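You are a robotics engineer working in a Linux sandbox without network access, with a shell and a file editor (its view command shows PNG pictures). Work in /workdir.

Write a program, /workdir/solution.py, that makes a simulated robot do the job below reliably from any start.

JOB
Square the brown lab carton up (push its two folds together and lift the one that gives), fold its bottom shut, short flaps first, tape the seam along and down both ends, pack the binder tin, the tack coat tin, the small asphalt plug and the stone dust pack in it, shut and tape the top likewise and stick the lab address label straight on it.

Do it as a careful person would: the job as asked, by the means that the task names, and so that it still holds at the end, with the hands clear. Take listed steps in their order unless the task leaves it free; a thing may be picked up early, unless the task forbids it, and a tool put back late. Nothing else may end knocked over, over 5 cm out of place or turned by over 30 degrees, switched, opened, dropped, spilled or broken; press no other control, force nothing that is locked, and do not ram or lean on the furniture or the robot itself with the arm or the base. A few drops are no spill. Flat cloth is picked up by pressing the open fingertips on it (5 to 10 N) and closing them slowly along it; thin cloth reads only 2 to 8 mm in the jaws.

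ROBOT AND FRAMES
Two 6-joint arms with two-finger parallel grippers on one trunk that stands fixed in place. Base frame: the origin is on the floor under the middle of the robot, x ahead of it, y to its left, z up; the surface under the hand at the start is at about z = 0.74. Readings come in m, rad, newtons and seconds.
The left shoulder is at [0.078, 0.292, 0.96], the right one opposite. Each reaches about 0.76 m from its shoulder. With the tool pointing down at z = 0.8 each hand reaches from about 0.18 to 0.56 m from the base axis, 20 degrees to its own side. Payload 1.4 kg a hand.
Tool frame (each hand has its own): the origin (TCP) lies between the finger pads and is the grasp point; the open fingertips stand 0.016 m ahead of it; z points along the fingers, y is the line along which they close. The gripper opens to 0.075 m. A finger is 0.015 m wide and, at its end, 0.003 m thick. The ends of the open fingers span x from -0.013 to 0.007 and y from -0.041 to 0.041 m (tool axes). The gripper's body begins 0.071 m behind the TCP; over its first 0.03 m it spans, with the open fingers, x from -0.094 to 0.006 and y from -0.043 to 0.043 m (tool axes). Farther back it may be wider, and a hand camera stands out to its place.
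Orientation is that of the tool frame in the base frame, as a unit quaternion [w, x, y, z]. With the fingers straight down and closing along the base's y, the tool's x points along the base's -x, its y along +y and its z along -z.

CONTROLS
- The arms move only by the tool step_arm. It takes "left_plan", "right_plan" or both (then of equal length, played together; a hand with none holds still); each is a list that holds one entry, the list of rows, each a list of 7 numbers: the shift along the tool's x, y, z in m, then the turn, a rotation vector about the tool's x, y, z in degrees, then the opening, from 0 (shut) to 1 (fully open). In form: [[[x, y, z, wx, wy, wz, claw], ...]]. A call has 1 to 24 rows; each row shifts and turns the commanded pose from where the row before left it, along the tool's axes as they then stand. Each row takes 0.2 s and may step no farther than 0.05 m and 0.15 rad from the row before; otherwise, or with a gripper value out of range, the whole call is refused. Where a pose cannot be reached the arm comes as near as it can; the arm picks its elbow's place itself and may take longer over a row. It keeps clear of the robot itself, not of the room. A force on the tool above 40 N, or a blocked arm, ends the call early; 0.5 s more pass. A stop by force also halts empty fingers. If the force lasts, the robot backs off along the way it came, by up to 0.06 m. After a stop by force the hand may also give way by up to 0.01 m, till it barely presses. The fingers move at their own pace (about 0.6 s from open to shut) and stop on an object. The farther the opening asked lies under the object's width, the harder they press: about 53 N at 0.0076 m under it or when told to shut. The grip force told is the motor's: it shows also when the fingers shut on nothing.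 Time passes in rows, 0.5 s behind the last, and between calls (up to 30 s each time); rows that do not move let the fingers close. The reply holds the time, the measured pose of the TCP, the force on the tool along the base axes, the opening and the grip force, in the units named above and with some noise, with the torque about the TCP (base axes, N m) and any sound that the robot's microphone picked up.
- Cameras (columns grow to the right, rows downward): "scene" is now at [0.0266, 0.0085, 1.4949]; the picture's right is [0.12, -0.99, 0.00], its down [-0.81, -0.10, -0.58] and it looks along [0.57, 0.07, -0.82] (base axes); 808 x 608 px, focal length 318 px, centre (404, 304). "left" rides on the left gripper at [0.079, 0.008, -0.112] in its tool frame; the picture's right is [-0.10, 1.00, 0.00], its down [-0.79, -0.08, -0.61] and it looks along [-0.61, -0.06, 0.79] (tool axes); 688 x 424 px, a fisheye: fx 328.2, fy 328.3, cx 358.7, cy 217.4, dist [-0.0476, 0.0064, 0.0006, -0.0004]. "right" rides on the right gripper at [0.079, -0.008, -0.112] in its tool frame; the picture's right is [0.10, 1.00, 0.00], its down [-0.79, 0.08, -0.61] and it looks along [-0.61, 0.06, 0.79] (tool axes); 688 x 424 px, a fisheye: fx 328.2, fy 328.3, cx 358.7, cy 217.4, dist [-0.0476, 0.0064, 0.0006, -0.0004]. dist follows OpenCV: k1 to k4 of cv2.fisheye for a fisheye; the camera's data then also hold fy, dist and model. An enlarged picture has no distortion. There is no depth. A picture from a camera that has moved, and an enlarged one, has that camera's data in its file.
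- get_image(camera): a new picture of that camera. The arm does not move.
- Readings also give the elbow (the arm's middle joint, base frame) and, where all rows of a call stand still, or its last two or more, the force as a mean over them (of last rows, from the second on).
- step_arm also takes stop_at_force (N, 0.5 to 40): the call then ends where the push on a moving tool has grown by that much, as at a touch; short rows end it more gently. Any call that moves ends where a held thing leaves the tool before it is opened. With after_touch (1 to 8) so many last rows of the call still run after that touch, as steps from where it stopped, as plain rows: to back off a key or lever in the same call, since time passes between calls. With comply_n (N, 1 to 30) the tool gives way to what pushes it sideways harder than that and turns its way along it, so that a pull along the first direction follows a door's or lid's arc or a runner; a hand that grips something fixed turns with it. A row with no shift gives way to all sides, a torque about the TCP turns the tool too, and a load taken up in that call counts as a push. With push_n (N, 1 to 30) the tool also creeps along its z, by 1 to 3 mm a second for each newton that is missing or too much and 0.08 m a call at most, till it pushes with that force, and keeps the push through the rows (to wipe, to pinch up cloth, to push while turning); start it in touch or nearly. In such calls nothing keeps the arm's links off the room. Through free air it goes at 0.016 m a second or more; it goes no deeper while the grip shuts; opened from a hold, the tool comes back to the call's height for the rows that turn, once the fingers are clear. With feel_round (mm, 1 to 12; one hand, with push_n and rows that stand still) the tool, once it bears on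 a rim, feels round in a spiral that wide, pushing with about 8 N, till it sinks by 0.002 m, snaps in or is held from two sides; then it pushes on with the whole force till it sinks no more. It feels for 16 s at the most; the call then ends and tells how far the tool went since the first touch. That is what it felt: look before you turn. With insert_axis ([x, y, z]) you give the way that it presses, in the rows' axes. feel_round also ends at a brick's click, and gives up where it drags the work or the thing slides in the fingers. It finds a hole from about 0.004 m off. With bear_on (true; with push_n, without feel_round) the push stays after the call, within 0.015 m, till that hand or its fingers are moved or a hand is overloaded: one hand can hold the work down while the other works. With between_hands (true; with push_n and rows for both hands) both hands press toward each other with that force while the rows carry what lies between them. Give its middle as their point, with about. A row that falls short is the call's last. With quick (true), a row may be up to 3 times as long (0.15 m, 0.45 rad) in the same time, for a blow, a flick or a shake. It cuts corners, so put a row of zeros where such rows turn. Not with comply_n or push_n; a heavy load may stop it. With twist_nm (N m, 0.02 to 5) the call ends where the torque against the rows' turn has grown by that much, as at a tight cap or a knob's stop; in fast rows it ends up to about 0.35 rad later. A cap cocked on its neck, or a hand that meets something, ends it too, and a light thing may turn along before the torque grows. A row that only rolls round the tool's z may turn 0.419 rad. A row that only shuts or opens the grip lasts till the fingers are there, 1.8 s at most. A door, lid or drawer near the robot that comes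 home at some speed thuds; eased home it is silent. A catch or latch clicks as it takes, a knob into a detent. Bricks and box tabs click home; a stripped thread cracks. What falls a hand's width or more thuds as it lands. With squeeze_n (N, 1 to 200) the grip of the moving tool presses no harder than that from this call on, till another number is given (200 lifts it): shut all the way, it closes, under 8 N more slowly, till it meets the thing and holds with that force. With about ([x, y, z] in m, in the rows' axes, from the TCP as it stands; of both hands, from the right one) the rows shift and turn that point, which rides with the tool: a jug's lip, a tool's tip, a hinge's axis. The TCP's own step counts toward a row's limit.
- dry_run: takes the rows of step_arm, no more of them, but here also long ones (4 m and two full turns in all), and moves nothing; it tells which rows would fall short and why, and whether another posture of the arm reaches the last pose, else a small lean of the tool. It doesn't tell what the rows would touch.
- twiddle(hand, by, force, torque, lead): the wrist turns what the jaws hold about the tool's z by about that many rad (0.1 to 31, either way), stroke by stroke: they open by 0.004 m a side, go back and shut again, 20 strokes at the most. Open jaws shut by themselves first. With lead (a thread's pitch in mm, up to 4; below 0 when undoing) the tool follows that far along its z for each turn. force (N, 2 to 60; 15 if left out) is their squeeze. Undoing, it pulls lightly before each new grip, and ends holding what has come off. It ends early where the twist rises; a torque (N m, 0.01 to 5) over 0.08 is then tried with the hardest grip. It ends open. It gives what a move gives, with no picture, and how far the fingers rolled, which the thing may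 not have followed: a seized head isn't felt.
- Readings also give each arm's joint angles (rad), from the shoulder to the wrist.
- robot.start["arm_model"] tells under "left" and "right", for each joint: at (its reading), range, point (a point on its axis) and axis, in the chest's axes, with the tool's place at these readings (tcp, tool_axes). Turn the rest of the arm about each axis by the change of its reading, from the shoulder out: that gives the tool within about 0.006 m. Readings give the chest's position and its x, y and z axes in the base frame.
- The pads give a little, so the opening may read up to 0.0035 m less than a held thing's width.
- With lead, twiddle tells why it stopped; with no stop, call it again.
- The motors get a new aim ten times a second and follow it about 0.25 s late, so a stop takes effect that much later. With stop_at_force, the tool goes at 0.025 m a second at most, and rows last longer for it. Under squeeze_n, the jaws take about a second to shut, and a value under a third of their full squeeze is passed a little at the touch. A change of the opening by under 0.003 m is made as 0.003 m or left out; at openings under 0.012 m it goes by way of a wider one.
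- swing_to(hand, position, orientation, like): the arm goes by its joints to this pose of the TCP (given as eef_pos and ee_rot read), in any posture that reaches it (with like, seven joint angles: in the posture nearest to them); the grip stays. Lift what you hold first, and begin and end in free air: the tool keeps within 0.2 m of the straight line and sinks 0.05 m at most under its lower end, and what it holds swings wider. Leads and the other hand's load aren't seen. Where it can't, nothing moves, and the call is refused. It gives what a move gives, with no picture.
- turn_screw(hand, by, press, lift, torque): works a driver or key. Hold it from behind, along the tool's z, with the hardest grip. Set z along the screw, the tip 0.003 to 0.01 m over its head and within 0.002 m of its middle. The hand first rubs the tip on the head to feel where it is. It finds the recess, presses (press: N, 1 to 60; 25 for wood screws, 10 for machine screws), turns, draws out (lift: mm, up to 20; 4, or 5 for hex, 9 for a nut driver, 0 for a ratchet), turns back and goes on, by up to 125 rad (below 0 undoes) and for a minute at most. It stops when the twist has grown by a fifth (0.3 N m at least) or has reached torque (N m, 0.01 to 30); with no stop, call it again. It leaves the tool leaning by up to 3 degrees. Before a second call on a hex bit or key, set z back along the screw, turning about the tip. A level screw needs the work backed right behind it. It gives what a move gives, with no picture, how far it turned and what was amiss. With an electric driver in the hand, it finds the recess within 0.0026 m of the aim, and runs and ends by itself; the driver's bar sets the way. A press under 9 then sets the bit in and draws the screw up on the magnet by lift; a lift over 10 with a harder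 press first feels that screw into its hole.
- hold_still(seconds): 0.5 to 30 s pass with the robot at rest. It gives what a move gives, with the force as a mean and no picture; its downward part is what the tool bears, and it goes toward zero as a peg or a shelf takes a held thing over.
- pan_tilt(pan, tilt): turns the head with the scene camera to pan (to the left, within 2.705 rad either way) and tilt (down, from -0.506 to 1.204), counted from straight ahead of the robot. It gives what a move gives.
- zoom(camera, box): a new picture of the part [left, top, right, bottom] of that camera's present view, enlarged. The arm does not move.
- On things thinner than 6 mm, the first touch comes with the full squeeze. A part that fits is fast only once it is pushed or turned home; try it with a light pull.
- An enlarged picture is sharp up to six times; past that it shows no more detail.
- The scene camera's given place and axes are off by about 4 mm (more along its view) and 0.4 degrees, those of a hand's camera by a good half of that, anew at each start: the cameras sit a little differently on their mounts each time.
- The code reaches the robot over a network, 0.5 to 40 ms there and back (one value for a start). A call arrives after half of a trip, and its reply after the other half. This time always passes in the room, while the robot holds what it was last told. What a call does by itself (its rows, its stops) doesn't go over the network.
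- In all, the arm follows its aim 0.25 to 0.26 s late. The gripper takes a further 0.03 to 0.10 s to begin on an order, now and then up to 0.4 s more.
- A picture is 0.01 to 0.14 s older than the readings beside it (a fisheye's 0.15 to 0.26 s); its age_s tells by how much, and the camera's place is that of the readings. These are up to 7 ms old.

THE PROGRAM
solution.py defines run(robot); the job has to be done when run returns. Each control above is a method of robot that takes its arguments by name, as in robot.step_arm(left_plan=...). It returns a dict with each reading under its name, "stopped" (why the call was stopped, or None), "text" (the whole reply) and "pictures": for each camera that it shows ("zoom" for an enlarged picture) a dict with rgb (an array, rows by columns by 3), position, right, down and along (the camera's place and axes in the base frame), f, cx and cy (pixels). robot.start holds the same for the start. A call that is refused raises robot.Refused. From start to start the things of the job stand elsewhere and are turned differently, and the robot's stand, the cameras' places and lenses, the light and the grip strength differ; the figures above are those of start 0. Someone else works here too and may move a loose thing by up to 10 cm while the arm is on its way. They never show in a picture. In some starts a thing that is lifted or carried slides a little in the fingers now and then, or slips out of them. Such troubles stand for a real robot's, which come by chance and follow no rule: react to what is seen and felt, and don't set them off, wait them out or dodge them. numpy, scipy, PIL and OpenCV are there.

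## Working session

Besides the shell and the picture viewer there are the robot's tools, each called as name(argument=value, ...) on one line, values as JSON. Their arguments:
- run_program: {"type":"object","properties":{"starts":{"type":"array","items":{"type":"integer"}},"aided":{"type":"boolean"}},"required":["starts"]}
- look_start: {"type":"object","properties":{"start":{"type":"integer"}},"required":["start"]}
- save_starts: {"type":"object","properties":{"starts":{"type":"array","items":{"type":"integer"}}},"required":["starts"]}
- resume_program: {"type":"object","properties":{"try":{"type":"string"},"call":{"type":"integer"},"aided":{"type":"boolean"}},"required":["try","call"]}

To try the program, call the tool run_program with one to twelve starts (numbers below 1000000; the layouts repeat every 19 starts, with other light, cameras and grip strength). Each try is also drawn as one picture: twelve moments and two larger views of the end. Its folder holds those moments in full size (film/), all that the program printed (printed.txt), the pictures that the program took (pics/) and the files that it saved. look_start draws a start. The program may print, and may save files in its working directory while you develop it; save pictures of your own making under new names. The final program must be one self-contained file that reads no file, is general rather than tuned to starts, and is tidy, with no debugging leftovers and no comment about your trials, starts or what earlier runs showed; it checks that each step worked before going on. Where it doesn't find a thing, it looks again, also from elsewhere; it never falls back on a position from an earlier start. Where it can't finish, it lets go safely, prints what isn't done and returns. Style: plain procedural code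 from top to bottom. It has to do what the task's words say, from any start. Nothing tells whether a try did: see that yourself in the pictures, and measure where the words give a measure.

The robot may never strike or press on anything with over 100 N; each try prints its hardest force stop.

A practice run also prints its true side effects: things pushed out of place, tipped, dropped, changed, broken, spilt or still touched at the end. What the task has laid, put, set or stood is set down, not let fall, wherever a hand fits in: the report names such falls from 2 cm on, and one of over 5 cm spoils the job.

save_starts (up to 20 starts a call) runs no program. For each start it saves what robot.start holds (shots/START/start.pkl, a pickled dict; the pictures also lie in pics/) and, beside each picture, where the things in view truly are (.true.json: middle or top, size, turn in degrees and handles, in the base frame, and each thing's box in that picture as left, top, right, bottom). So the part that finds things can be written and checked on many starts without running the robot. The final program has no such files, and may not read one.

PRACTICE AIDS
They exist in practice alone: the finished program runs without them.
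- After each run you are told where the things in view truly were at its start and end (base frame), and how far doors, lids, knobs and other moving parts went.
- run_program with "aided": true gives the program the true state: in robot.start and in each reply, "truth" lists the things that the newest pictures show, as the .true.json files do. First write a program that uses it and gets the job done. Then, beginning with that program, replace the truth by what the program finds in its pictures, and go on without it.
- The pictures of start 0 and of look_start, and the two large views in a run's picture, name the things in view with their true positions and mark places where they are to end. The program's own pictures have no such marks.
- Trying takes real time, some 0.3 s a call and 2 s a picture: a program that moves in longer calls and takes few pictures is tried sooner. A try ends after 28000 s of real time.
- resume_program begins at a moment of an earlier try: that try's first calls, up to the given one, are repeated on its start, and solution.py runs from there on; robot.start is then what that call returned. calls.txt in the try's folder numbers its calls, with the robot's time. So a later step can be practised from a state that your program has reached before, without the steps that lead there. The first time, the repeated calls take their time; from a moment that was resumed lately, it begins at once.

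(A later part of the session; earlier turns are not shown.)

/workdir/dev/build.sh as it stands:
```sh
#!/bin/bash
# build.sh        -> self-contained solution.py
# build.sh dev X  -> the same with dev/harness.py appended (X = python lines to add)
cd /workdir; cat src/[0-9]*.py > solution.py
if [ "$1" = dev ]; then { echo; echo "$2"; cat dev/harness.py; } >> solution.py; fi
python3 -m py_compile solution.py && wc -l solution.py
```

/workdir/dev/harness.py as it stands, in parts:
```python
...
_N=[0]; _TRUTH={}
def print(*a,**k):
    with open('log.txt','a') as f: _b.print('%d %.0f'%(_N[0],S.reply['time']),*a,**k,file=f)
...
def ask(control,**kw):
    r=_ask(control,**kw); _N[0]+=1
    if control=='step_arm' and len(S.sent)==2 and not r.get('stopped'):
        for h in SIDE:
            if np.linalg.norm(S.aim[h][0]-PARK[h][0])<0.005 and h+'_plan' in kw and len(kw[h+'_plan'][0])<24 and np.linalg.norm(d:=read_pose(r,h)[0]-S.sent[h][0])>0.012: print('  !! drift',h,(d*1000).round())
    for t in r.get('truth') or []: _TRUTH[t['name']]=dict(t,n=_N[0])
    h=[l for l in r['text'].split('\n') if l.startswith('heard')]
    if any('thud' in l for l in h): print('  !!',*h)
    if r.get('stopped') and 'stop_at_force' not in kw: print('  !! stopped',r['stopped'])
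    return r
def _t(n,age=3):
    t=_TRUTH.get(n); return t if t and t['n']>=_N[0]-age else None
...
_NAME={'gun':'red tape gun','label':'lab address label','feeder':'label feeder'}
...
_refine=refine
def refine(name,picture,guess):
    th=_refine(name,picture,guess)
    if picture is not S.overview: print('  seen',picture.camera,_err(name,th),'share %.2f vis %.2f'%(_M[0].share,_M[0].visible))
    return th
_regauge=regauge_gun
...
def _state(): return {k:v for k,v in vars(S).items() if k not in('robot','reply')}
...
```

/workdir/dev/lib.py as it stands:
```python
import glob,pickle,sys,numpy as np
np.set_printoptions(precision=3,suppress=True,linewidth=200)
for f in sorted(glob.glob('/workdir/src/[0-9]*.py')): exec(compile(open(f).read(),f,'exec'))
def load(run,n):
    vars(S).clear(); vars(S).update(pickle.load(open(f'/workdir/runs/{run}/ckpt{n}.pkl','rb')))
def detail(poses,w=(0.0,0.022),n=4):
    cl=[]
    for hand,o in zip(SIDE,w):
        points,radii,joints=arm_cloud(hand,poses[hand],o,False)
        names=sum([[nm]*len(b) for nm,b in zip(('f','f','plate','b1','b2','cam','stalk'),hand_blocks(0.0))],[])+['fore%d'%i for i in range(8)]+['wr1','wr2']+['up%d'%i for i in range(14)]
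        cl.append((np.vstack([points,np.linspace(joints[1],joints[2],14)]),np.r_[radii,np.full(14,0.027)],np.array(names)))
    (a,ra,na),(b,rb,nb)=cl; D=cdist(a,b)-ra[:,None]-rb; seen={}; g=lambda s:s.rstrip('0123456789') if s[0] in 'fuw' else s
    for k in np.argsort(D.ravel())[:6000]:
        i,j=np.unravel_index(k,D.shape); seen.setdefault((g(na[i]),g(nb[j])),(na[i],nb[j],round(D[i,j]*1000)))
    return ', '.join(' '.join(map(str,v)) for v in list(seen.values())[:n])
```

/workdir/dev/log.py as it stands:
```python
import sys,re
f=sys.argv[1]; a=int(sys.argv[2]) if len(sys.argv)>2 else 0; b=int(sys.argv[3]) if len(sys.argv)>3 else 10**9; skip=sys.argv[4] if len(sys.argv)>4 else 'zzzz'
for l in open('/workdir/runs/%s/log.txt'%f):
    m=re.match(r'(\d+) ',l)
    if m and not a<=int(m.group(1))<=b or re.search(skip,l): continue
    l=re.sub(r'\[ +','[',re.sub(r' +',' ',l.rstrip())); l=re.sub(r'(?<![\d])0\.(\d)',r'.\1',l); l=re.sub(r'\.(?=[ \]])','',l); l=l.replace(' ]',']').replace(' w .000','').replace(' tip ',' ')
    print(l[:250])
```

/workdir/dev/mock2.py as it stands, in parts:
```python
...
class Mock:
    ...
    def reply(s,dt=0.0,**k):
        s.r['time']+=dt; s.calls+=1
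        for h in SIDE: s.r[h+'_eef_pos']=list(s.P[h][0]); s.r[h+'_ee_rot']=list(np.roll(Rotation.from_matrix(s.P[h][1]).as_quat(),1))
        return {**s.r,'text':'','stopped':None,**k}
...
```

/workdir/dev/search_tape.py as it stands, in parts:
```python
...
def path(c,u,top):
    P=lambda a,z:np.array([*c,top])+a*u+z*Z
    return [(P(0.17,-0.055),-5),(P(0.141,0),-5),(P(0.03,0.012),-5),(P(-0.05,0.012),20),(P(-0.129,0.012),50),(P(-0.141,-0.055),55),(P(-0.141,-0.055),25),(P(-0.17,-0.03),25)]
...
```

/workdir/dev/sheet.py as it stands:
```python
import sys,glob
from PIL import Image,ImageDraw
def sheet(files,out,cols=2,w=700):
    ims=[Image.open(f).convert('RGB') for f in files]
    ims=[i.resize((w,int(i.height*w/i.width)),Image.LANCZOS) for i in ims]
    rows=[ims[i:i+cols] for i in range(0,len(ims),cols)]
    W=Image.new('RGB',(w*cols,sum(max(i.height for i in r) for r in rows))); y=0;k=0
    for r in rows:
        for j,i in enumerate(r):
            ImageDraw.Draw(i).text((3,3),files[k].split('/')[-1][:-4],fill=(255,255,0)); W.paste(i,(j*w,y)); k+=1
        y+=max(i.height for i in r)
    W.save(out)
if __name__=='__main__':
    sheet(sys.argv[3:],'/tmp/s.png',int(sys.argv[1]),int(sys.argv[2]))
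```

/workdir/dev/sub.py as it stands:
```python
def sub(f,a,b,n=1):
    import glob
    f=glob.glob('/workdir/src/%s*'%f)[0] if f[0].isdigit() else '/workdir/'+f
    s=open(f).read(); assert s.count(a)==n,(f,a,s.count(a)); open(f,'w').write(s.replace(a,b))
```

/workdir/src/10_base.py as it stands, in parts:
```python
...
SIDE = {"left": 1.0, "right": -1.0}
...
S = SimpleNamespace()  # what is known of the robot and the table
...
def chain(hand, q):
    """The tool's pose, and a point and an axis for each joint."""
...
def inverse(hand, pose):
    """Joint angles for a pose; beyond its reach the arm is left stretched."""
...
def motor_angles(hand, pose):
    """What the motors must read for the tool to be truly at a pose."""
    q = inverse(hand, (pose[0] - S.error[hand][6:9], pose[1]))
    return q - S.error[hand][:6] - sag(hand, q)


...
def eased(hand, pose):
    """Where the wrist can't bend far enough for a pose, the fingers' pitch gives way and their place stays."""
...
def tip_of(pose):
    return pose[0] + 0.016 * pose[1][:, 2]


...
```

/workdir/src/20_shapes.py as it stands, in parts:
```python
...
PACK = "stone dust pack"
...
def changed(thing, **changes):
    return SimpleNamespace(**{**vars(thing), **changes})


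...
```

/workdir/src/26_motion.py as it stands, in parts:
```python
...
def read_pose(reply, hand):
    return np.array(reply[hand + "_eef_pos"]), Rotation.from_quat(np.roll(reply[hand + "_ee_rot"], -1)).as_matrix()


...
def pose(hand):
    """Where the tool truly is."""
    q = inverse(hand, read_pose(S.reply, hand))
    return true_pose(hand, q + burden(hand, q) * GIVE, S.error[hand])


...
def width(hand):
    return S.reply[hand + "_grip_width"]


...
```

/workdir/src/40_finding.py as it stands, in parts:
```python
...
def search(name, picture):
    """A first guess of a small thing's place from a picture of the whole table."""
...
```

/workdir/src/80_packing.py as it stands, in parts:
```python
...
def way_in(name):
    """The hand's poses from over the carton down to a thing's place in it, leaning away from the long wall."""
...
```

```bash
cd /workdir; python3 dev/log.py 089_start158 478 512 | cut -c1-170; echo; python3 dev/log.py 089_start163 495 512 | cut -c1-170; echo; python3 dev/log.py 089_start164 440 512 | cut -c1-230;  echo; python3 dev/log.py 089_start167 440 575 'seen' | cut -c1-230
```

```text
496 815 seen scene small asphalt plug err [.7 -1.2] share .88 vis 1.00
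497 815 carton upright [.397 -.117] -92.5 fold 90.0 share .91 err [2.3 -1.2] 1.6 wall 88 bot -,-,-,- top -,-0,-,-
501 824 seen right small asphalt plug None share .06 vis 1.00
501 824 pack: the small asphalt plug is no longer where it was
505 832 seen scene small asphalt plug err [.6 -.9] share .91 vis 1.00
506 832 carton upright [.397 -.118] -92.5 fold 90.0 share .91 err [2.3 -1.6] 1.6 wall 88 bot -,-,-,- top -,-0,-,-
506 832 choose put the carton (.39 -.12 -90) 51
508 832 seen scene small asphalt plug err [.6 -.8] share .91 vis 1.00
508 832 choose put the small asphalt plug down (.36 .11 -4) 11
511 838 seen left small asphalt plug err [-28.8 13.5] share .96 vis .87
511 838 pack: the small asphalt plug is no longer where it was

507 866 seen scene small asphalt plug err [.2 2.7] share .83 vis .77
508 866 carton upright [.392 -.12] -90.5 fold 90.0 share .91 err [3 -1.7] 1.6 wall 88 bot -,-,-,- top -,0,0,-
511 870 seen right small asphalt plug err [-1.8 -1.5] share .91 vis .96
511 870 pack: the small asphalt plug is no longer where it was

460 848 seen scene stone dust pack err [.9 -0] 1.0 share .84 vis 1.00
461 848 carton upright [.39 -.123] -89.3 fold 90.0 share .93 err [2.2 -1.1] .6 wall 90 bot -,-,-,- top -,0,1,-
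465 856 seen right stone dust pack err [2 .7] .0 share .78 vis 1.00
488 888 !! stopped stopped in row 2 (right hand): the arm was blocked (forearm on something outside); the commanded pose is now the measured one
490 889 !! at [('attempt', 2196), ('pack', 2055), ('lower', 1266)] ('left', array([.2 , .525, 1.035]), [.6, 1.0, .5]) ('right', array([.404, -.094, .77]), [2.0, .4, -1.0])
491 889 pack: the move was stopped: stopped in row 2 (right hand): the arm was blocked (forearm on something outside); the commanded pose is now the measured one
495 897 carton upright [.407 -.12] -89.3 fold 90.0 share .94 err [3.6 -.6] -.5 wall 90 bot 90,90,-,90 top 1,-0,1,-1
495 897 choose put the carton (.39 -.12 -90) 84
496 897 seen scene stone dust pack None share .50 vis .00
496 897 == step 16 pack the tack coat tin cpu 37
498 897 carton upright [.407 -.12] -88.8 fold 90.0 share .94 err [3.3 -1.1] .2 wall 90 bot -,-,-,- top -,-0,1,-
498 897 choose put the carton (.39 -.12 -90) 84
500 897 seen scene tack coat tin err [-.1 1.9] share .92 vis 1.00
501 897 carton upright [.407 -.12] -88.8 fold 90.0 share .94 err [3.3 -1.1] .2 wall 90 bot -,-,-,- top -,-0,1,-
502 902 !! heard: thud
504 903 seen right tack coat tin err [2 -2.3] share .92 vis 1.00

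455 841 carton upright [.39 -.117] -88.5 fold 90.0 share .92 err [2.8 -1] 1.6 wall 88 bot -,-,-,- top -,0,1,-
481 889 !! stopped stopped in row 4 (right hand): the arm was blocked (forearm on something outside); the commanded pose is now the measured one
483 890 !! at [('lower', 1263), ('shift', 585), ('move', 576)] ('left', array([.204, .524, 1.034]), [-.9, .3, -.1]) ('right', array([.396, -.097, .779]), [4.3, 1.2, -.9])
484 890 pack: the move was stopped: stopped in row 4 (right hand): the arm was blocked (forearm on something outside); the commanded pose is now the measured one
497 915 carton upright [.402 -.113] -91.2 fold 90.0 share .93 err [3.4 -1.9] .8 wall 88 bot -,-,-,- top -,0,1,-1
497 915 choose put the carton (.39 -.12 -90) 61
500 915 carton upright [.402 -.113] -90.9 fold 90.0 share .93 err [3.4 -1.9] 1.2 wall 88 bot -,-,-,- top -,0,1,-
504 924 pack: the stone dust pack is no longer where it was
509 930 carton upright [.402 -.114] -90.7 fold 90.0 share .93 err [3.4 -2.4] 1.3 wall 88 bot -,-,-,- top -,0,1,-
509 930 choose put the carton (.39 -.14 -90) 23
509 930 choose carry the carton [(.39 -.12 -90) [0 .025]] 10
517 949 carton upright [.39 -.116] -90.4 fold 90.0 share .93 err [2.8 -1.6] 1.2 wall 88 bot 90,90,90,90 top 1,0,1,-1
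517 949 choose put the carton (.39 -.14 -90) 23
519 949 choose slide the stone dust pack [[-.034 .049] .006 z[.19 -.28 -.94]] 5
529 969 choose put the stone dust pack down (.24 .06 68) 12
548 998 carton upright [.39 -.116] -90.6 fold 90.0 share .93 err [1.9 -2] 1.5 wall 88 bot -,-,-,- top -,0,1,-
570 1034 !! stopped stopped in row 4 (right hand): the arm was blocked (forearm on something outside); the commanded pose is now the measured one
572 1035 !! at [('lower', 1263), ('shift', 585), ('move', 576)] ('left', array([.204, .526, 1.034]), [1.0, -.3, .3]) ('right', array([.401, -.091, .776]), [.2, 1.4, -1.7])
573 1035 pack: the move was stopped: stopped in row 4 (right hand): the arm was blocked (forearm on something outside); the commanded pose is now the measured one
```

```bash
cd /workdir; python3 dev/log.py 089_start169 640 700 'seen' | cut -c1-200; echo;  python3 dev/log.py 089_start161 300 400  | cut -c1-200; echo; python3 dev/log.py 089_start159 380 425 seen | cut -c1-200
```

```text
646 1215 carton upright [.408 -.15] -89.9 fold 90.0 share .80 err [1.9 -.8] -.2 wall 90 bot -,-,-,- top 95,91,90,90
647 1215 == step 21 put the tape gun back cpu 44
649 1215 carton upright [.408 -.15] -89.9 fold 90.0 share .80 err [.9 -1.2] .2 wall 90 bot -,-,-,- top -,91,-,-
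649 1215 choose put the carton (.39 -.04 -90) 127
649 1215 choose carry the carton [(.37 -.06 -90) [0 .037]] 6
658 1240 carton upright [.363 -.062] -88.4 fold 90.0 share .79 wall - bot -,-,-,- top -,-,-,-
658 1240 choose put the carton (.39 -.04 -90) 127
658 1240 choose carry the carton [(.37 -.06 -90) [0 .037]] 6
667 1262 carton upright [.365 -.06] -87.0 fold 90.0 share .79 err [2 -.3] .1 wall 90 bot -,-,-,- top -,-,-,-
667 1262 choose put the carton (.39 -.04 -90) 127
667 1262 choose carry the carton [(.37 -.06 -90) [0 .037]] 6
672 1278 return_gun: the carton does not stay where it is put
676 1285 carton upright [.364 -.061] -87.8 fold 90.0 share .79 err [2.2 -.5] .1 wall 90 bot -,-,-,- top 95,90,90,90
676 1285 choose put the carton (.39 -.04 -90) 127
676 1285 choose carry the carton [(.37 -.06 -90) [0 .037]] 6
685 1307 carton upright [.364 -.062] -87.1 fold 90.0 share .79 err [2.9 -.8] .1 wall 90 bot -,-,-,- top -,-,-,-
685 1307 choose put the carton (.39 -.04 -90) 127
685 1307 choose carry the carton [(.37 -.06 -90) [0 .037]] 6
694 1330 carton upright [.365 -.06] -87.9 fold 90.0 share .79 err [2.3 .1] .3 wall 90 bot -,-,-,- top -,-,-,-
694 1330 choose put the carton (.39 -.04 -90) 127
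694 1330 choose carry the carton [(.37 -.06 -90) [0 .037]] 6
699 1345 return_gun: the carton does not stay where it is put

321 556 seen scene binder tin err [1.5 -.6] share .91 vis 1.00
322 556 carton upright [.392 -.121] -90.2 fold 90.0 share .95 err [2.3 -1.8] 1.7 wall 89 bot -,-,-,- top -,-0,0,-
326 567 seen right binder tin err [7.4 5.6] share .94 vis 1.00
332 574 pack: a hand is held up
338 589 carton upright [.393 -.122] -91.3 fold 90.0 share .95 err [2.7 -.8] .6 wall 89 bot -,90,-,- top -,-0,0,-
338 589 choose put the carton (.39 -.12 -90) 52
340 589 seen scene binder tin err [1.7 -.8] share .91 vis 1.00
341 589 carton upright [.391 -.122] -90.3 fold 90.0 share .95 err [.8 -1.3] 1.6 wall 89 bot -,-,-,- top -,-0,0,-
345 600 seen right binder tin err [9.7 8.5] share .93 vis 1.00
368 628 pack: a hand is held up
381 646 !! at [('withdraw', 1294), ('put_down', 1276), ('move', 576)] ('left', array([.205, .524, 1.032]), [.0, -.7, -.1]) ('right', array([.376, .091, .778]), [-2.1, -1.7, -.4])
382 646 withdraw: the move was stopped: right hand out of reach, approached as far as the arm can: row 4 (row 4: the arm can't take that pose from this posture; short by .007 m and .0 rad)
383 649 withdraw: no free way was found for the arm
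387 658 seen scene binder tin err [2 -1.3] share .92 vis 1.00
388 658 carton upright [.407 -.19] -105.3 fold 90.0 share .95 err [3.2 .5] .6 wall 89 bot -,90,-,- top -,0,0,-
388 658 choose put the carton (.39 -.12 -90) 41
388 658 choose carry the carton [(.39 -.12 -90) [0 .025]] 14
396 678 carton upright [.394 -.12] -89.8 fold 90.0 share .95 err [2.1 -.9] 1.9 wall 89 bot 90,90,90,90 top 2,0,0,-
396 678 choose put the carton (.39 -.12 -90) 41
398 678 seen scene binder tin err [1.9 -1.3] share .91 vis 1.00
398 678 choose put the binder tin down (.36 .08 1) 9

385 696 carton upright [.391 -.12] -90.6 fold 90.0 share .93 err [2 -2.5] 1.4 wall 89 bot -,-,-,- top -,0,1,-
392 708 !! at [('take', 1242), ('shift', 585), ('move', 576)] ('left', array([.199, .524, 1.038]), [.4, -.1, .4]) ('right', array([.282, .112, .778]), [-.2, .3, 1.4])
393 708 pack: the move was stopped: right hand out of reach, approached as far as the arm can: row 4 (row 4: the arm would meet the robot's body; short by .005 m and .0 rad)
398 718 carton upright [.391 -.12] -90.6 fold 90.0 share .93 err [2.5 -2.5] 1.4 wall 89 bot -,-,-,- top -,0,1,-
398 718 choose put the carton (.39 -.12 -90) 61
401 718 carton upright [.391 -.12] -90.6 fold 90.0 share .93 err [2.5 -2.5] 1.4 wall 89 bot -,-,-,- top -,0,-,-
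410 732 !! at [('take', 1242), ('shift', 585), ('move', 576)] ('left', array([.203, .524, 1.036]), [.6, .2, -.5]) ('right', array([.284, .111, .776]), [4.6, 8.9, -1.4])
411 732 pack: the move was stopped: right hand out of reach, approached as far as the arm can: row 4 (row 4: the arm would meet the robot's body; short by .005 m and .0 rad)
416 741 carton upright [.391 -.12] -90.6 fold 90.0 share .93 err [2.5 -2.5] 1.4 wall 89 bot -,-,-,- top -,0,1,-
416 741 choose put the carton (.39 -.12 -90) 61
419 741 carton upright [.391 -.12] -90.6 fold 90.0 share .93 err [2.5 -2.5] 1.4 wall 89 bot -,-,-,- top -,0,1,-
```

```bash
cd /workdir; python3 dev/pic.py 089_start167 484 573; sed -n '468,486p' runs/089_start167/calls.txt | cut -c1-260; cat dev/pic.py
```

```text
/workdir/runs/089_start167/pics/526_scene.png
/workdir/runs/089_start167/pics/615_scene.png
468 871.0 s step_arm
469 875.3 s step_arm
470 877.2 s step_arm
471 877.9 s step_arm
472 879.5 s step_arm
473 881.0 s step_arm
474 881.7 s step_arm
475 882.5 s step_arm
476 883.4 s step_arm
477 884.3 s step_arm
478 885.2 s step_arm
479 886.2 s step_arm
480 886.9 s step_arm
481 888.6 s step_arm
482 889.3 s swing_to
483 890.1 s swing_to
484 890.1 s get_image
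485 892.5 s step_arm
486 897.8 s step_arm
"""pic.py RUN call... -> file of the picture taken by (or last before) each call"""
import sys,glob,os
def pics(run):
    d=glob.glob('/workdir/runs/%s*'%run)[0]
    calls=[int(l.split()[0]) for l in open(d+'/calls.txt') if l.split()[-1] in('get_image','zoom')]
    fs=sorted([f for f in glob.glob(d+'/pics/*.png') if not os.path.basename(f).startswith('000')],key=lambda f:int(os.path.basename(f).split('_')[0]))
    return dict(zip(calls[len(calls)-len(fs):],fs))
if __name__=='__main__':
    m=pics(sys.argv[1])
    for c in map(int,sys.argv[2:]): print(m[max(k for k in m if k<=c)])
```

```bash
cd /workdir; cat > /tmp/a.py <<'E'
import cv2,sys
for i,f in enumerate(sys.argv[1:]):
    im=cv2.imread(f); cv2.imwrite('/tmp/%d.png'%i,cv2.resize(im[130:430,330:730],None,fx=2,fy=2,interpolation=cv2.INTER_CUBIC))
E
python3 /tmp/a.py runs/089_start167/pics/526_scene.png $(python3 dev/pic.py 089_start164 491); python3 dev/sheet.py 2 750 /tmp/0.png /tmp/1.png;  cat > /tmp/b.py <<'E'
exec(open('dev/lib.py').read())
for run,n in (('089_start167',15),('089_start164',15),('089_start166',15),('089_start160',15),('089_start159',15)):
    load(run,n); print(run,np.degrees(S.error['right'][:6]).round(1),S.error['right'][6:9],S.things['carton'].at,S.things['carton'].yaw)
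    for p in way_in(PACK): print('  ',tip_of(p),motor_angles('right',p),motor_angles('right',eased('right',p))[3].round(2), chain('right',inverse('right',p))[1][2:5].round(2).tolist())
E
python3 /tmp/b.py
```

```text
089_start167 [-0.1  0.2 -1.   5.6  0.1  3.9] [ 0.011 -0.005 -0.001] [ 0.39  -0.117] -88.45
   [ 0.369 -0.118  0.979] [ 0.597  0.672  0.882  1.715  0.137 -1.086] 1.5 [[0.22, -0.19, 1.16], [0.43, -0.06, 1.23], [0.41, -0.07, 1.16]]
   [ 0.364 -0.118  0.904] [ 0.604  0.617  1.273  1.378  0.138 -1.08 ] 1.38 [[0.21, -0.2, 1.17], [0.42, -0.06, 1.15], [0.41, -0.07, 1.08]]
   [ 0.355 -0.118  0.849] [ 0.616  0.628  1.477  1.161  0.141 -1.068] 1.16 [[0.21, -0.2, 1.17], [0.41, -0.06, 1.1], [0.4, -0.07, 1.03]]
   [ 0.351 -0.119  0.799] [ 0.621  0.69   1.588  0.988  0.142 -1.063] 0.99 [[0.22, -0.19, 1.16], [0.41, -0.06, 1.05], [0.4, -0.07, 0.97]]
   [ 0.351 -0.119  0.764] [ 0.621  0.758  1.626  0.883  0.142 -1.063] 0.88 [[0.23, -0.18, 1.14], [0.41, -0.06, 1.01], [0.4, -0.07, 0.94]]
089_start164 [-0.3 -0.7  0.1  1.1  1.   4.2] [ 0.007  0.001 -0.001] [ 0.39  -0.123] -89.35
   [ 0.368 -0.123  0.979] [ 0.571  0.672  0.885  1.787  0.119 -1.104] 1.5 [[0.22, -0.2, 1.16], [0.43, -0.07, 1.23], [0.42, -0.08, 1.16]]
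   [ 0.363 -0.123  0.904] [ 0.577  0.62   1.27   1.453  0.121 -1.098] 1.45 [[0.21, -0.2, 1.17], [0.42, -0.07, 1.15], [0.41, -0.08, 1.08]]
   [ 0.354 -0.123  0.849] [ 0.589  0.632  1.473  1.237  0.123 -1.086] 1.24 [[0.21, -0.2, 1.17], [0.41, -0.07, 1.1], [0.4, -0.08, 1.03]]
   [ 0.35  -0.123  0.799] [ 0.595  0.695  1.584  1.063  0.125 -1.081] 1.06 [[0.22, -0.19, 1.16], [0.41, -0.07, 1.05], [0.4, -0.08, 0.97]]
   [ 0.35  -0.123  0.764] [ 0.595  0.763  1.622  0.957  0.125 -1.081] 0.96 [[0.23, -0.19, 1.15], [0.41, -0.07, 1.01], [0.4, -0.08, 0.94]]
089_start166 [ 0.2 -0.4 -0.5 -0.4 -1.1  0.6] [-0.004  0.004  0.001] [ 0.39 -0.14] -91.39999999999999
   [ 0.369 -0.14   0.979] [ 0.501  0.668  0.906  1.807  0.15  -1.067] 1.5 [[0.22, -0.21, 1.17], [0.43, -0.09, 1.23], [0.42, -0.1, 1.16]]
   [ 0.364 -0.14   0.904] [ 0.507  0.618  1.286  1.476  0.151 -1.061] 1.48 [[0.21, -0.21, 1.18], [0.43, -0.09, 1.15], [0.41, -0.1, 1.08]]
   [ 0.355 -0.14   0.849] [ 0.519  0.632  1.487  1.26   0.154 -1.05 ] 1.26 [[0.21, -0.21, 1.17], [0.42, -0.09, 1.1], [0.4, -0.1, 1.03]]
   [ 0.351 -0.14   0.799] [ 0.524  0.696  1.596  1.087  0.155 -1.045] 1.09 [[0.22, -0.2, 1.16], [0.41, -0.09, 1.05], [0.4, -0.1, 0.97]]
   [ 0.351 -0.14   0.764] [ 0.524  0.764  1.633  0.982  0.155 -1.045] 0.98 [[0.23, -0.2, 1.15], [0.41, -0.09, 1.01], [0.4, -0.1, 0.94]]
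089_start160 [-0.5 -0.6 -0.2 -0.2  0.5  1.3] [-0.002  0.001 -0.001] [ 0.39  -0.121] -89.85
   [ 0.369 -0.121  0.979] [ 0.562  0.726  0.797  1.848  0.128 -1.057] 1.5 [[0.22, -0.2, 1.16], [0.43, -0.07, 1.23], [0.42, -0.08, 1.16]]
   [ 0.364 -0.122  0.904] [ 0.568  0.657  1.213  1.5    0.129 -1.051] 1.5 [[0.21, -0.2, 1.17], [0.42, -0.07, 1.15], [0.41, -0.08, 1.08]]
   [ 0.355 -0.122  0.849] [ 0.58   0.664  1.423  1.282  0.132 -1.039] 1.28 [[0.21, -0.2, 1.17], [0.42, -0.07, 1.1], [0.4, -0.08, 1.03]]
   [ 0.351 -0.122  0.799] [ 0.585  0.724  1.536  1.109  0.133 -1.034] 1.11 [[0.22, -0.19, 1.16], [0.41, -0.07, 1.05], [0.4, -0.08, 0.97]]
   [ 0.351 -0.122  0.764] [ 0.585  0.79   1.575  1.005  0.133 -1.034] 1.0 [[0.23, -0.19, 1.15], [0.41, -0.07, 1.01], [0.4, -0.08, 0.94]]
089_start159 [ 0.2 -1.1  0.8  4.1 -1.2 -4. ] [ 0.017  0.004 -0.002] [ 0.39 -0.12] -90.3
   [ 0.368 -0.119  0.979] [ 0.574  0.627  0.956  1.701  0.163 -0.934] 1.5 [[0.22, -0.2, 1.16], [0.43, -0.07, 1.23], [0.42, -0.08, 1.16]]
   [ 0.363 -0.119  0.904] [ 0.581  0.587  1.319  1.377  0.164 -0.927] 1.38 [[0.21, -0.2, 1.17], [0.42, -0.07, 1.15], [0.41, -0.08, 1.08]]
   [ 0.354 -0.119  0.849] [ 0.594  0.604  1.516  1.162  0.167 -0.914] 1.16 [[0.21, -0.2, 1.17], [0.41, -0.07, 1.1], [0.4, -0.08, 1.03]]
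   [ 0.35  -0.119  0.799] [ 0.599  0.67   1.625  0.987  0.169 -0.909] 0.99 [[0.22, -0.19, 1.16], [0.41, -0.07, 1.05], [0.4, -0.08, 0.97]]
   [ 0.35  -0.119  0.764] [ 0.599  0.739  1.663  0.879  0.169 -0.909] 0.88 [[0.23, -0.19, 1.15], [0.41, -0.07, 1.01], [0.4, -0.08, 0.94]]
```

View /tmp/s.png

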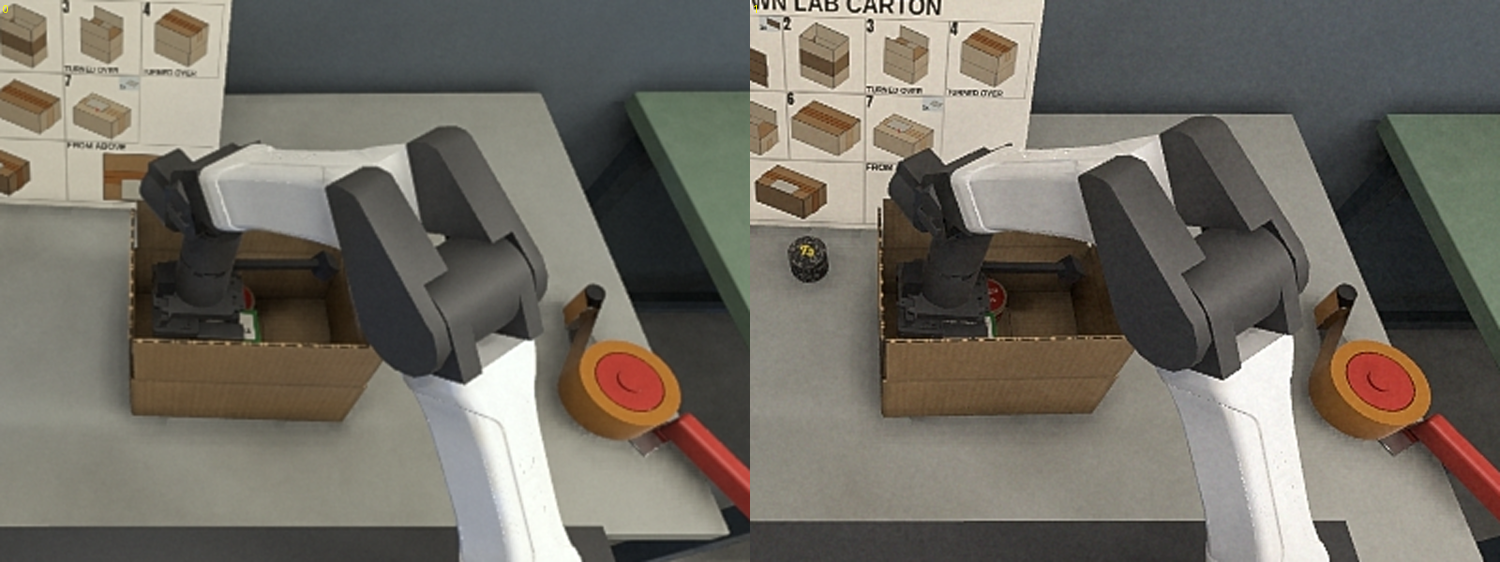

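```bash
cd /workdir; awk '$1>=470 && $1<=524' runs/089_start163/log.txt | cut -c1-150; echo;  awk '$1>=470 && $1<=501' runs/089_start158/log.txt | cut -c1-150; python3 dev/sheet.py 2 700 $(python3 dev/pic.py 089_start163 507 511) $(python3 dev/pic.py 089_start158 501 511)
```

```text
478 831   carton upright [ 0.392 -0.12 ] -91.1 fold 90.0 share 0.91 err [ 2.  -1.7] 1.3 wall 88 bot 90,90,-,90 top 1,0,0,-2
478 831 == step 17 pack the small asphalt plug cpu 37
480 831   carton upright [ 0.392 -0.12 ] -90.7 fold 90.0 share 0.91 err [ 3.  -2.1] 1.5 wall 88 bot -,-,-,- top -,0,-,-
480 831   choose put the carton (0.39 -0.12 -90) 134
482 831   seen scene small asphalt plug err [-2.1  1.9]  share 0.89 vis 1.00
482 831   choose put the small asphalt plug down (0.44 -0.34 -10) 12
485 837   seen right small asphalt plug err [-3.3 -1.1]  share 0.87 vis 1.00
507 866   seen scene small asphalt plug err [0.2 2.7]  share 0.83 vis 0.77
508 866   carton upright [ 0.392 -0.12 ] -90.5 fold 90.0 share 0.91 err [ 3.  -1.7] 1.6 wall 88 bot -,-,-,- top -,0,0,-
511 870   seen right small asphalt plug err [-1.8 -1.5]  share 0.91 vis 0.96
511 870 pack: the small asphalt plug is no longer where it was
514 874   carton upright [ 0.392 -0.12 ] -90.7 fold 90.0 share 0.91 err [ 2.4 -1.2] 1.5 wall 88 bot 90,90,-,90 top 1,0,0,-2
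514 874   choose put the carton (0.39 -0.12 -90) 42
516 874   seen scene small asphalt plug None share 0.93 vis 0.09
517 874   seen scene small asphalt plug err [-325.7  808.7]  share 0.98 vis 0.83
518 874   seen scene small asphalt plug err [-325.3  788.2]  share 0.97 vis 0.85
519 874   seen scene small asphalt plug err [-325.3  794.2]  share 0.96 vis 0.86
519 874   choose put the small asphalt plug down (0.28 0.11 -67) 12
522 878   seen left small asphalt plug err [-330.3  733. ]  share 1.00 vis 1.00
522 878 pack: the small asphalt plug is no longer where it was

470 781   carton upright [ 0.397 -0.118] -92.4 fold 90.0 share 0.91 err [ 2.3 -1.6] 1.7 wall 88 bot -,-,-,- top -,-0,-,-
470 781   choose put the carton (0.39 -0.12 -90) 156
472 781   seen scene small asphalt plug err [-1.7 -1.2]  share 0.88 vis 1.00
472 781   choose put the small asphalt plug down (0.36 0.11 -21) 12
475 788   seen left small asphalt plug err [-8.4  6.7]  share 0.92 vis 1.00
496 815   seen scene small asphalt plug err [ 0.7 -1.2]  share 0.88 vis 1.00
497 815   carton upright [ 0.397 -0.117] -92.5 fold 90.0 share 0.91 err [ 2.3 -1.2] 1.6 wall 88 bot -,-,-,- top -,-0,-,-
501 824   seen right small asphalt plug None share 0.06 vis 1.00
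501 824 pack: the small asphalt plug is no longer where it was
```

View /tmp/s.png

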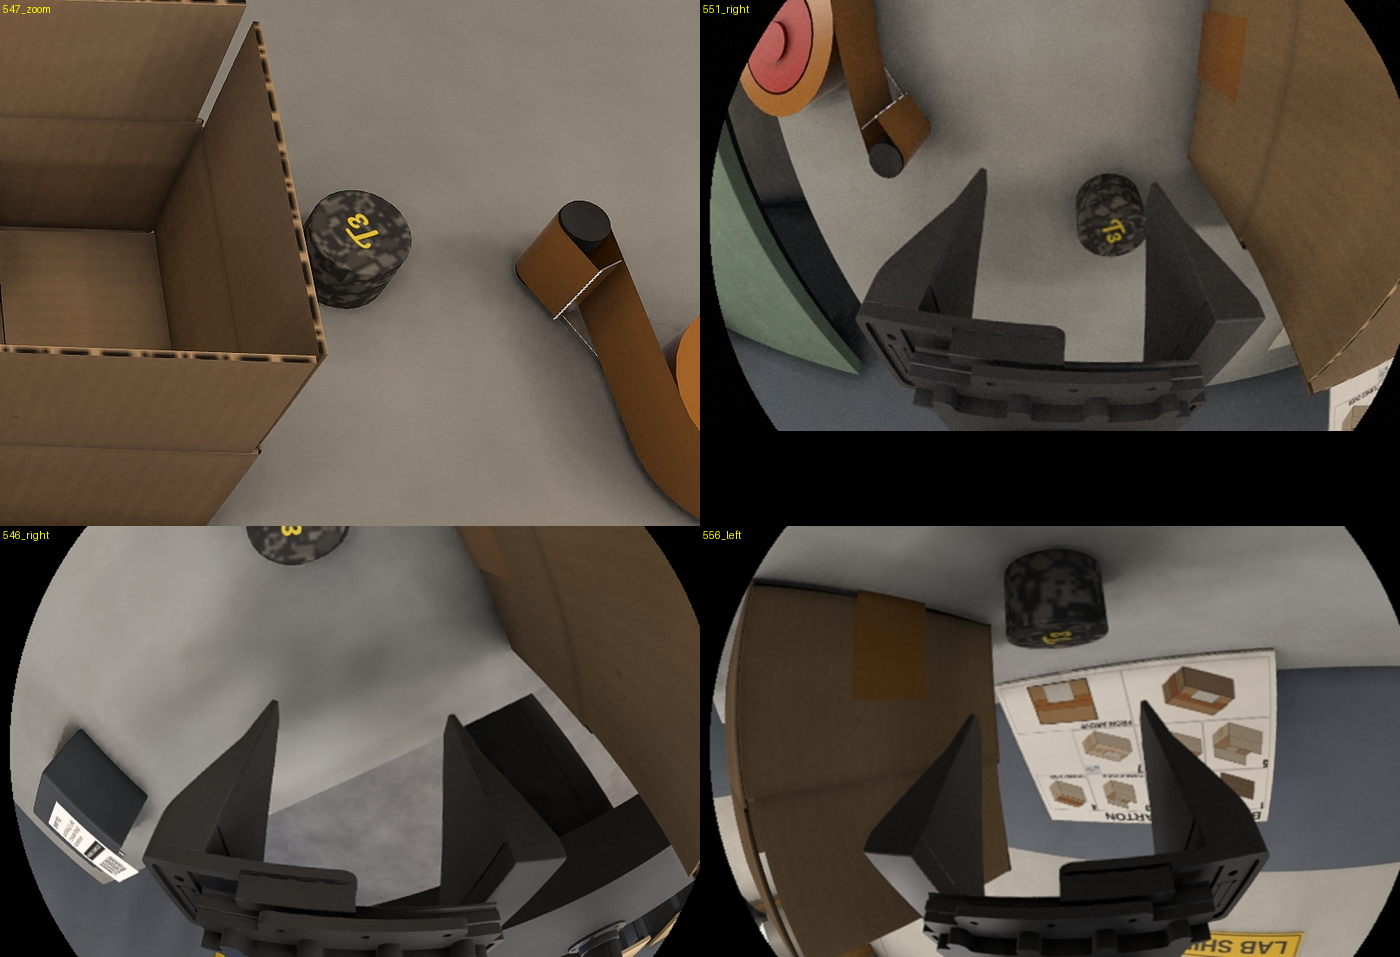

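```bash
cd /workdir; cat > /tmp/a.py <<'E'
import re,glob,collections,numpy as np
D=collections.defaultdict(list)
for f in glob.glob('runs/08[69]*/log.txt'):
    for l in open(f):
        m=re.search(r'seen (left|right|scene) (.*) err \[\s*(\S+)\s+(\S+?)\s*\].*share (\S+) vis (\S+)',l)
        if m: D[m[2],m[1]].append((float(m[3]),float(m[4])))
for k,v in sorted(D.items()):
    v=np.array(v); d=np.hypot(*v.T); g=v[d<40]
    print(k,len(v),'mean',g.mean(0).round(1),'sd',g.std(0).round(1),'top',np.sort(d)[-6:].round())
E
python3 /tmp/a.py; grep -h -B3 -A3 "no longer" runs/089_start152/log.txt runs/089_start153/log.txt runs/089_start167/log.txt | cut -c1-140
```

```text
('binder tin', 'left') 41 mean [0.9 0.1] sd [1.5 2.2] top [ 3.  3.  3.  3.  4. 12.]
('binder tin', 'right') 30 mean [1.8 1.4] sd [3.  2.6] top [ 6.  6.  7.  7.  9. 13.]
('binder tin', 'scene') 160 mean [ 0.3 -0.6] sd [4.2 2.3] top [12. 14. 14. 14. 14. 15.]
('gun', 'right') 80 mean [-0.6 -1.6] sd [3.  4.1] top [ 8. 14. 14. 15. 15. 15.]
('gun', 'scene') 180 mean [0.9 3. ] sd [2.9 2.6] top [11. 11. 13. 13. 13. 17.]
('label', 'left') 20 mean [ 0.7 -0.7] sd [1.  1.6] top [2. 3. 3. 3. 3. 4.]
('label', 'scene') 76 mean [-0.6 -0.6] sd [3.9 2.9] top [ 9.  9. 10. 10. 11. 14.]
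('small asphalt plug', 'left') 17 mean [-14.6   8. ] sd [13.7  5.3] top [ 796.  802.  803.  804.  807. 1287.]
('small asphalt plug', 'right') 35 mean [ 0.6 -1.6] sd [4.2 3.1] top [ 7.  8.  8. 12. 12. 13.]
('small asphalt plug', 'scene') 152 mean [-1.5  1.4] sd [4.2 3.5] top [ 872.  872.  872. 1306. 1309. 1310.]
('stone dust pack', 'left') 29 mean [-0.6  0.4] sd [2.  2.7] top [5. 5. 5. 6. 6. 9.]
('stone dust pack', 'right') 30 mean [0.8 0.8] sd [2.8 1.6] top [5. 5. 5. 5. 7. 7.]
('stone dust pack', 'scene') 145 mean [-0.4 -1.3] sd [3.9 2.5] top [11. 14. 14. 14. 15. 16.]
('tack coat tin', 'right') 41 mean [-0.5 -2. ] sd [3.3 1.8] top [6. 7. 7. 7. 8. 9.]
('tack coat tin', 'scene') 156 mean [-0.8  0.9] sd [4.7 4. ] top [14. 14. 15. 15. 24. 24.]
783 1387   seen scene label err [ 1.3 -2.8] -0.0 share 0.82 vis 1.00
783 1387   choose pinch the label [60 -1 -15] 33
786 1392   seen left label None share 0.63 vis 0.98
786 1392 stick_label: the label is no longer where it was
789 1396   seen scene label err [ 1.3 -2.8] -0.0 share 0.82 vis 1.00
789 1396   choose pinch the label [60 -1 -30] 53
792 1401   seen left label err [-0.9 -2.4] -1.0 share 0.65 vis 0.96
--
442 778   seen scene tack coat tin err [0.3 1.3]  share 0.93 vis 1.00
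442 778   choose put the tack coat tin down (0.44 -0.42 -1) 12
445 783   seen right tack coat tin None share 0.32 vis 1.00
445 783 pack: the tack coat tin is no longer where it was
448 787   seen scene tack coat tin err [-0.5  2. ]  share 0.42 vis 1.00
449 787   seen scene tack coat tin err [-0.3  1.8]  share 0.94 vis 1.00
450 787   carton upright [ 0.394 -0.114] -91.5 fold 90.0 share 0.94 err [ 3.2 -2.5] 1.5 wall 89 bot -,-,-,- top -,0,-,-
--
499 915   seen scene stone dust pack err [ 2.6 -1.2] 0.9 share 0.83 vis 1.00
500 915   carton upright [ 0.402 -0.113] -90.9 fold 90.0 share 0.93 err [ 3.4 -1.9] 1.2 wall 88 bot -,-,-,- top -,0,1,-
504 924   seen right stone dust pack None share 0.26 vis 0.87
504 924 pack: the stone dust pack is no longer where it was
508 930   seen scene stone dust pack err [ 2.4 -1.6] 0.5 share 0.53 vis 0.87
509 930   carton upright [ 0.402 -0.114] -90.7 fold 90.0 share 0.93 err [ 3.4 -2.4] 1.3 wall 88 bot -,-,-,- top -,0,1,-
509 930   choose put the carton (0.39 -0.14 -90) 23
```

```bash
cd /workdir; python3 dev/sheet.py 3 520 $(python3 dev/pic.py 089_start152 786 792) $(python3 dev/pic.py 089_start158 475) $(python3 dev/pic.py 089_start163 519 522)  $(python3 dev/pic.py 089_start161 345); grep -h "seen left label" runs/08[69]*/log.txt | sed 's/.*share//' | sort | tr '\n' ';'
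```

```text
 0.63 vis 0.98; 0.65 vis 0.96; 0.66 vis 0.95; 0.66 vis 0.95; 0.66 vis 0.96; 0.66 vis 0.96; 0.66 vis 0.98; 0.69 vis 0.94; 0.69 vis 0.96; 0.74 vis 0.98; 0.75 vis 0.95; 0.76 vis 0.98; 0.76 vis 0.98; 0.76 vis 0.98; 0.77 vis 0.97; 0.77 vis 0.98; 0.78 vis 0.98; 0.78 vis 0.99; 0.79 vis 0.95; 0.79 vis 1.00; 0.82 vis 0.99;
```

View /tmp/s.png

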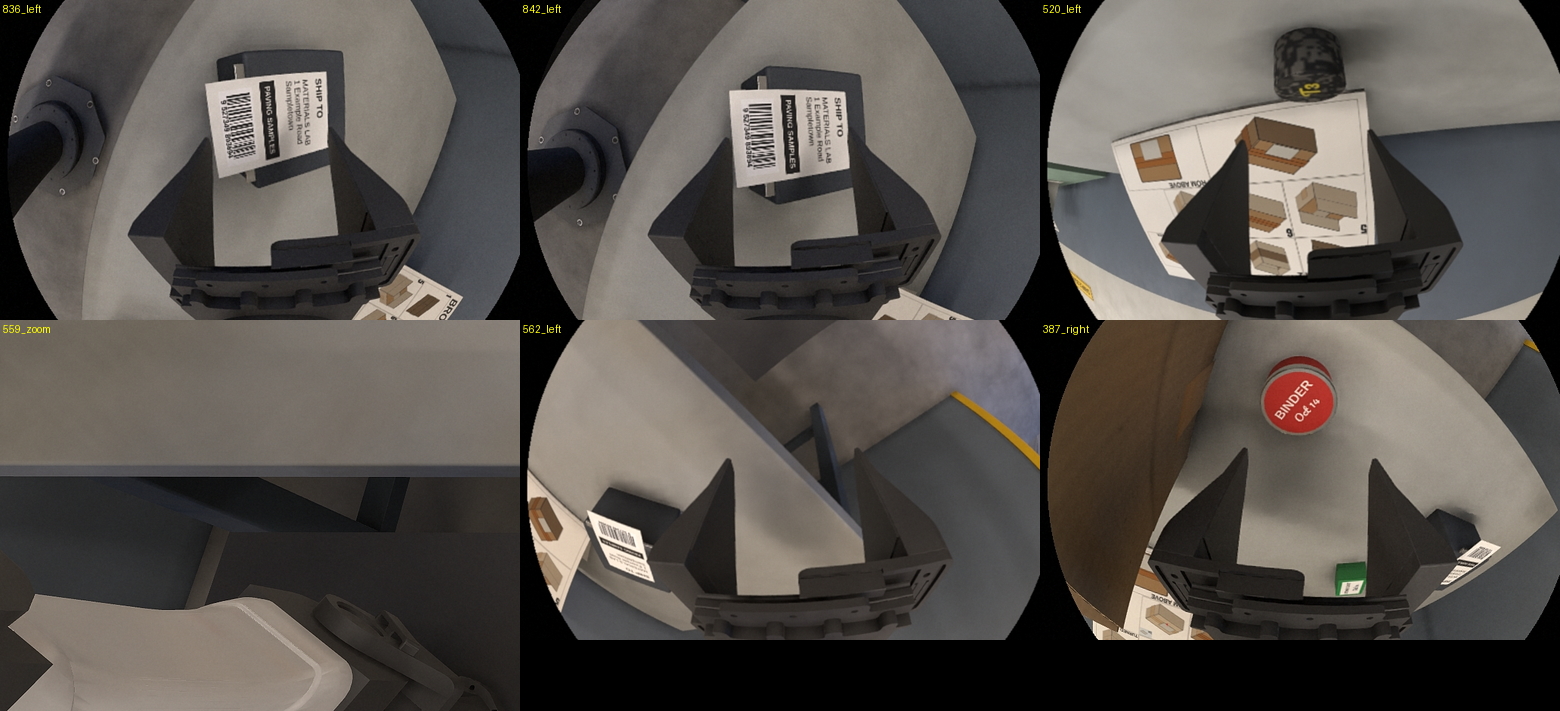

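```bash
cd /workdir; cat > /tmp/e.py <<'E'
import sys; sys.path.insert(0,'dev')
from sub import sub
sub('dev/harness.py','''    for t in r.get('truth') or []''','''    if 'left_eef_pos' in r and len(S.sent)==2:
        with open('rec.pkl','ab') as f: _pickle.dump(dict(n=_N[0],control=control,rows={h:len(kw[h+'_plan'][0]) for h in SIDE if h+'_plan' in kw},where=[(f.name,f.lineno) for f in _tb.extract_stack() if f.name not in('ask','play','run','attempt','<module>')][-5:],
            sent=dict(S.sent),aim=dict(S.aim),pose={h:pose(h) for h in SIDE},read={h:read_pose(r,h) for h in SIDE},force={h:r[h+'_force'] for h in SIDE},width={h:width(h) for h in SIDE},
            text=[l for l in r['text'].split('\\n') if not l.startswith(('left_','right_','time','chest','head pan'))],truth=r.get('truth')),f)
    for t in r.get('truth') or []''')
sub('dev/harness.py','''    th=_refine(name,picture,guess)
''','''    th=_refine(name,picture,guess)
    if picture.camera!='scene': _pickle.dump((name,changed(picture,rgb=cv2.imencode('.png',picture.rgb)[1]),guess,_state(),{k:v for k,v in S.reply.items() if k!='pictures'},_t(_NAME.get(name,name))),open('spot%d.pkl'%_N[0],'wb'))
''')
open('dev/rec.py','w').write('''"""rec.py RUN from to hand: commanded against read pose, call by call"""
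import sys; exec(open('/workdir/dev/lib.py').read())
def records(run):
    f=open(glob.glob('/workdir/runs/%s*'%run)[0]+'/rec.pkl','rb')
    while True:
        try: yield pickle.load(f)
        except EOFError: return
if __name__=='__main__':
  for r in records(sys.argv[1]):
    if int(sys.argv[2])<=r['n']<=int(sys.argv[3]):
        for h in sys.argv[4:] or r['rows']:
            if h not in r['rows'] and r['control']=='step_arm': continue
            i=lambda v,k=1000:' '.join('%d'%round(a*k) for a in v)
            print(r['n'],h[0],'/'.join(a for a,_ in r['where'][-3:]),r['rows'].get(h,r['control']),'tip',i(tip_of(r['pose'][h])),'| p-aim',i(r['pose'][h][0]-r['aim'][h][0]),'| q',i(inverse(h,r['sent'][h]),100),'| dq',i(inverse(h,r['read'][h])-inverse(h,r['sent'][h]),100),'| F',i(r['force'][h],1),'w%.0f'%(r['width'][h]*1000),' '.join(r['text'])[:100])
''')
E
python3 /tmp/e.py; grep "== step 15" runs/089_start167/log.txt runs/089_start161/log.txt; grep "== step 14" runs/089_start161/log.txt; dev/build.sh dev "LAST=15; RESUME=('089_start167',15)
def attempt(step,*a):
    for _ in range(2):
        try: step(*a); return True
        except Trouble as t: print(t); withdraw()"
```

```text
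runs/089_start167/log.txt:414 781 == step 15 pack the stone dust pack cpu 35
runs/089_start161/log.txt:445 752 == step 15 pack the stone dust pack cpu 40
291 518 == step 14 pack the binder tin cpu 28
2381 solution.py
```

resume_program(try="089_start167", call=414, aided=true)

```text
start 167: the program ran to its end; ended at 922 s after 85 calls; force stops 0; side effects: none; picture: runs/090_start167/film.png
truly, at the start (base frame, m): binder tin middle [0.568, 0.136, 0.758], turned -117.0 degrees; brown lab carton inside top [0.327, 0.138, 0.828], turned -97.0 degrees; tack coat tin middle [0.683, -0.219, 0.758], turned -133.0 degrees; small asphalt plug middle [0.639, -0.422, 0.759], turned 140.0 degrees; stone dust pack middle [0.604, 0.483, 0.757], turned 136.0 degrees; lab address label middle [0.438, 0.444, 0.815], turned -106.0 degrees; brown lab carton back bottom flap middle [0.258, -0.025, 0.752], turned to 0.0 degrees (shut 90.0, open 0.0); brown lab carton left bottom flap middle [0.286, 0.183, 0.749], turned to 0.0 degrees (shut 90.0, open 0.0); brown lab carton left wall middle [0.376, 0.173, 0.749], turned to 2.0 degrees (shut 90.0, open 0.0); brown lab carton back wall middle [0.351, -0.036, 0.752], turned to 178.0 degrees (shut 90.0, open 0.0); brown lab carton front bottom flap middle [0.278, 0.144, 0.742], turned to 0.0 degrees (shut 90.0, open 0.0); brown lab carton left top flap middle [0.465, 0.162, 0.749], turned to 0.0 degrees (shut 90.0, open 0.0); brown lab carton back top flap middle [0.444, -0.047, 0.752], turned to 0.0 degrees (shut 90.0, open 0.0); brown lab carton front top flap middle [0.464, 0.122, 0.742], turned to 0.0 degrees (shut 90.0, open 0.0); red tape gun middle [0.37, -0.275, 0.769], turned 10.0 degrees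; label feeder middle [0.463, 0.437, 0.777], turned -106.0 degrees
truly, at the end (base frame, m): brown lab carton middle [0.494, -0.117, 0.792], turned -90.0 degrees; binder tin middle [0.465, -0.118, 0.762], turned -161.0 degrees; tack coat tin middle [0.683, -0.219, 0.758], turned -133.0 degrees; small asphalt plug middle [0.639, -0.422, 0.759], turned 140.0 degrees; stone dust pack middle [0.263, 0.005, 0.757], turned 67.0 degrees; lab address label middle [0.438, 0.444, 0.815], turned -106.0 degrees; red tape gun middle [0.313, -0.589, 0.769], turned 29.0 degrees; brown lab carton right top flap middle [0.407, -0.246, 0.882], turned to 0.0 degrees (shut 90.0, open 0.0); label feeder middle [0.463, 0.437, 0.777], turned -106.0 degrees; brown lab carton right wall middle [0.407, -0.246, 0.792], turned to 88.5 degrees (shut 90.0, open 0.0); brown lab carton back top flap middle [0.321, -0.121, 0.886], turned to 0.8 degrees (shut 90.0, open 0.0)
truly, parts that move: brown lab carton back bottom flap turns from 90 (shut) to 0 (open) degrees: 0 at the start, 0 to 90.3 on the way, 89.9 at the end; brown lab carton left bottom flap turns from 90 (shut) to 0 (open) degrees: 0 at the start, 0 to 152.1 on the way, 89.9 at the end; brown lab carton left wall turns from 90 (shut) to 0 (open) degrees: 2 at the start, 2 to 135 on the way, 88.5 at the end; brown lab carton back wall turns from 90 (shut) to 0 (open) degrees: 178 at the start, 45 to 178 on the way, 91.5 at the end; brown lab carton front bottom flap turns from 90 (shut) to 0 (open) degrees: 0 at the start, 0 to 90.3 on the way, 90.2 at the end; brown lab carton left top flap turns from 90 (shut) to 0 (open) degrees: 0 at the start, 0 to 1.9 on the way, 0.9 at the end; brown lab carton back top flap turns from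 90 (shut) to 0 (open) degrees: 0 at the start, 0 to 5.5 on the way, 0.8 at the end; brown lab carton front top flap turns from 90 (shut) to 0 (open) degrees: 0 at the start, -2.4 to 1.3 on the way, -1.4 at the end
FAILED pack the stone dust pack
```

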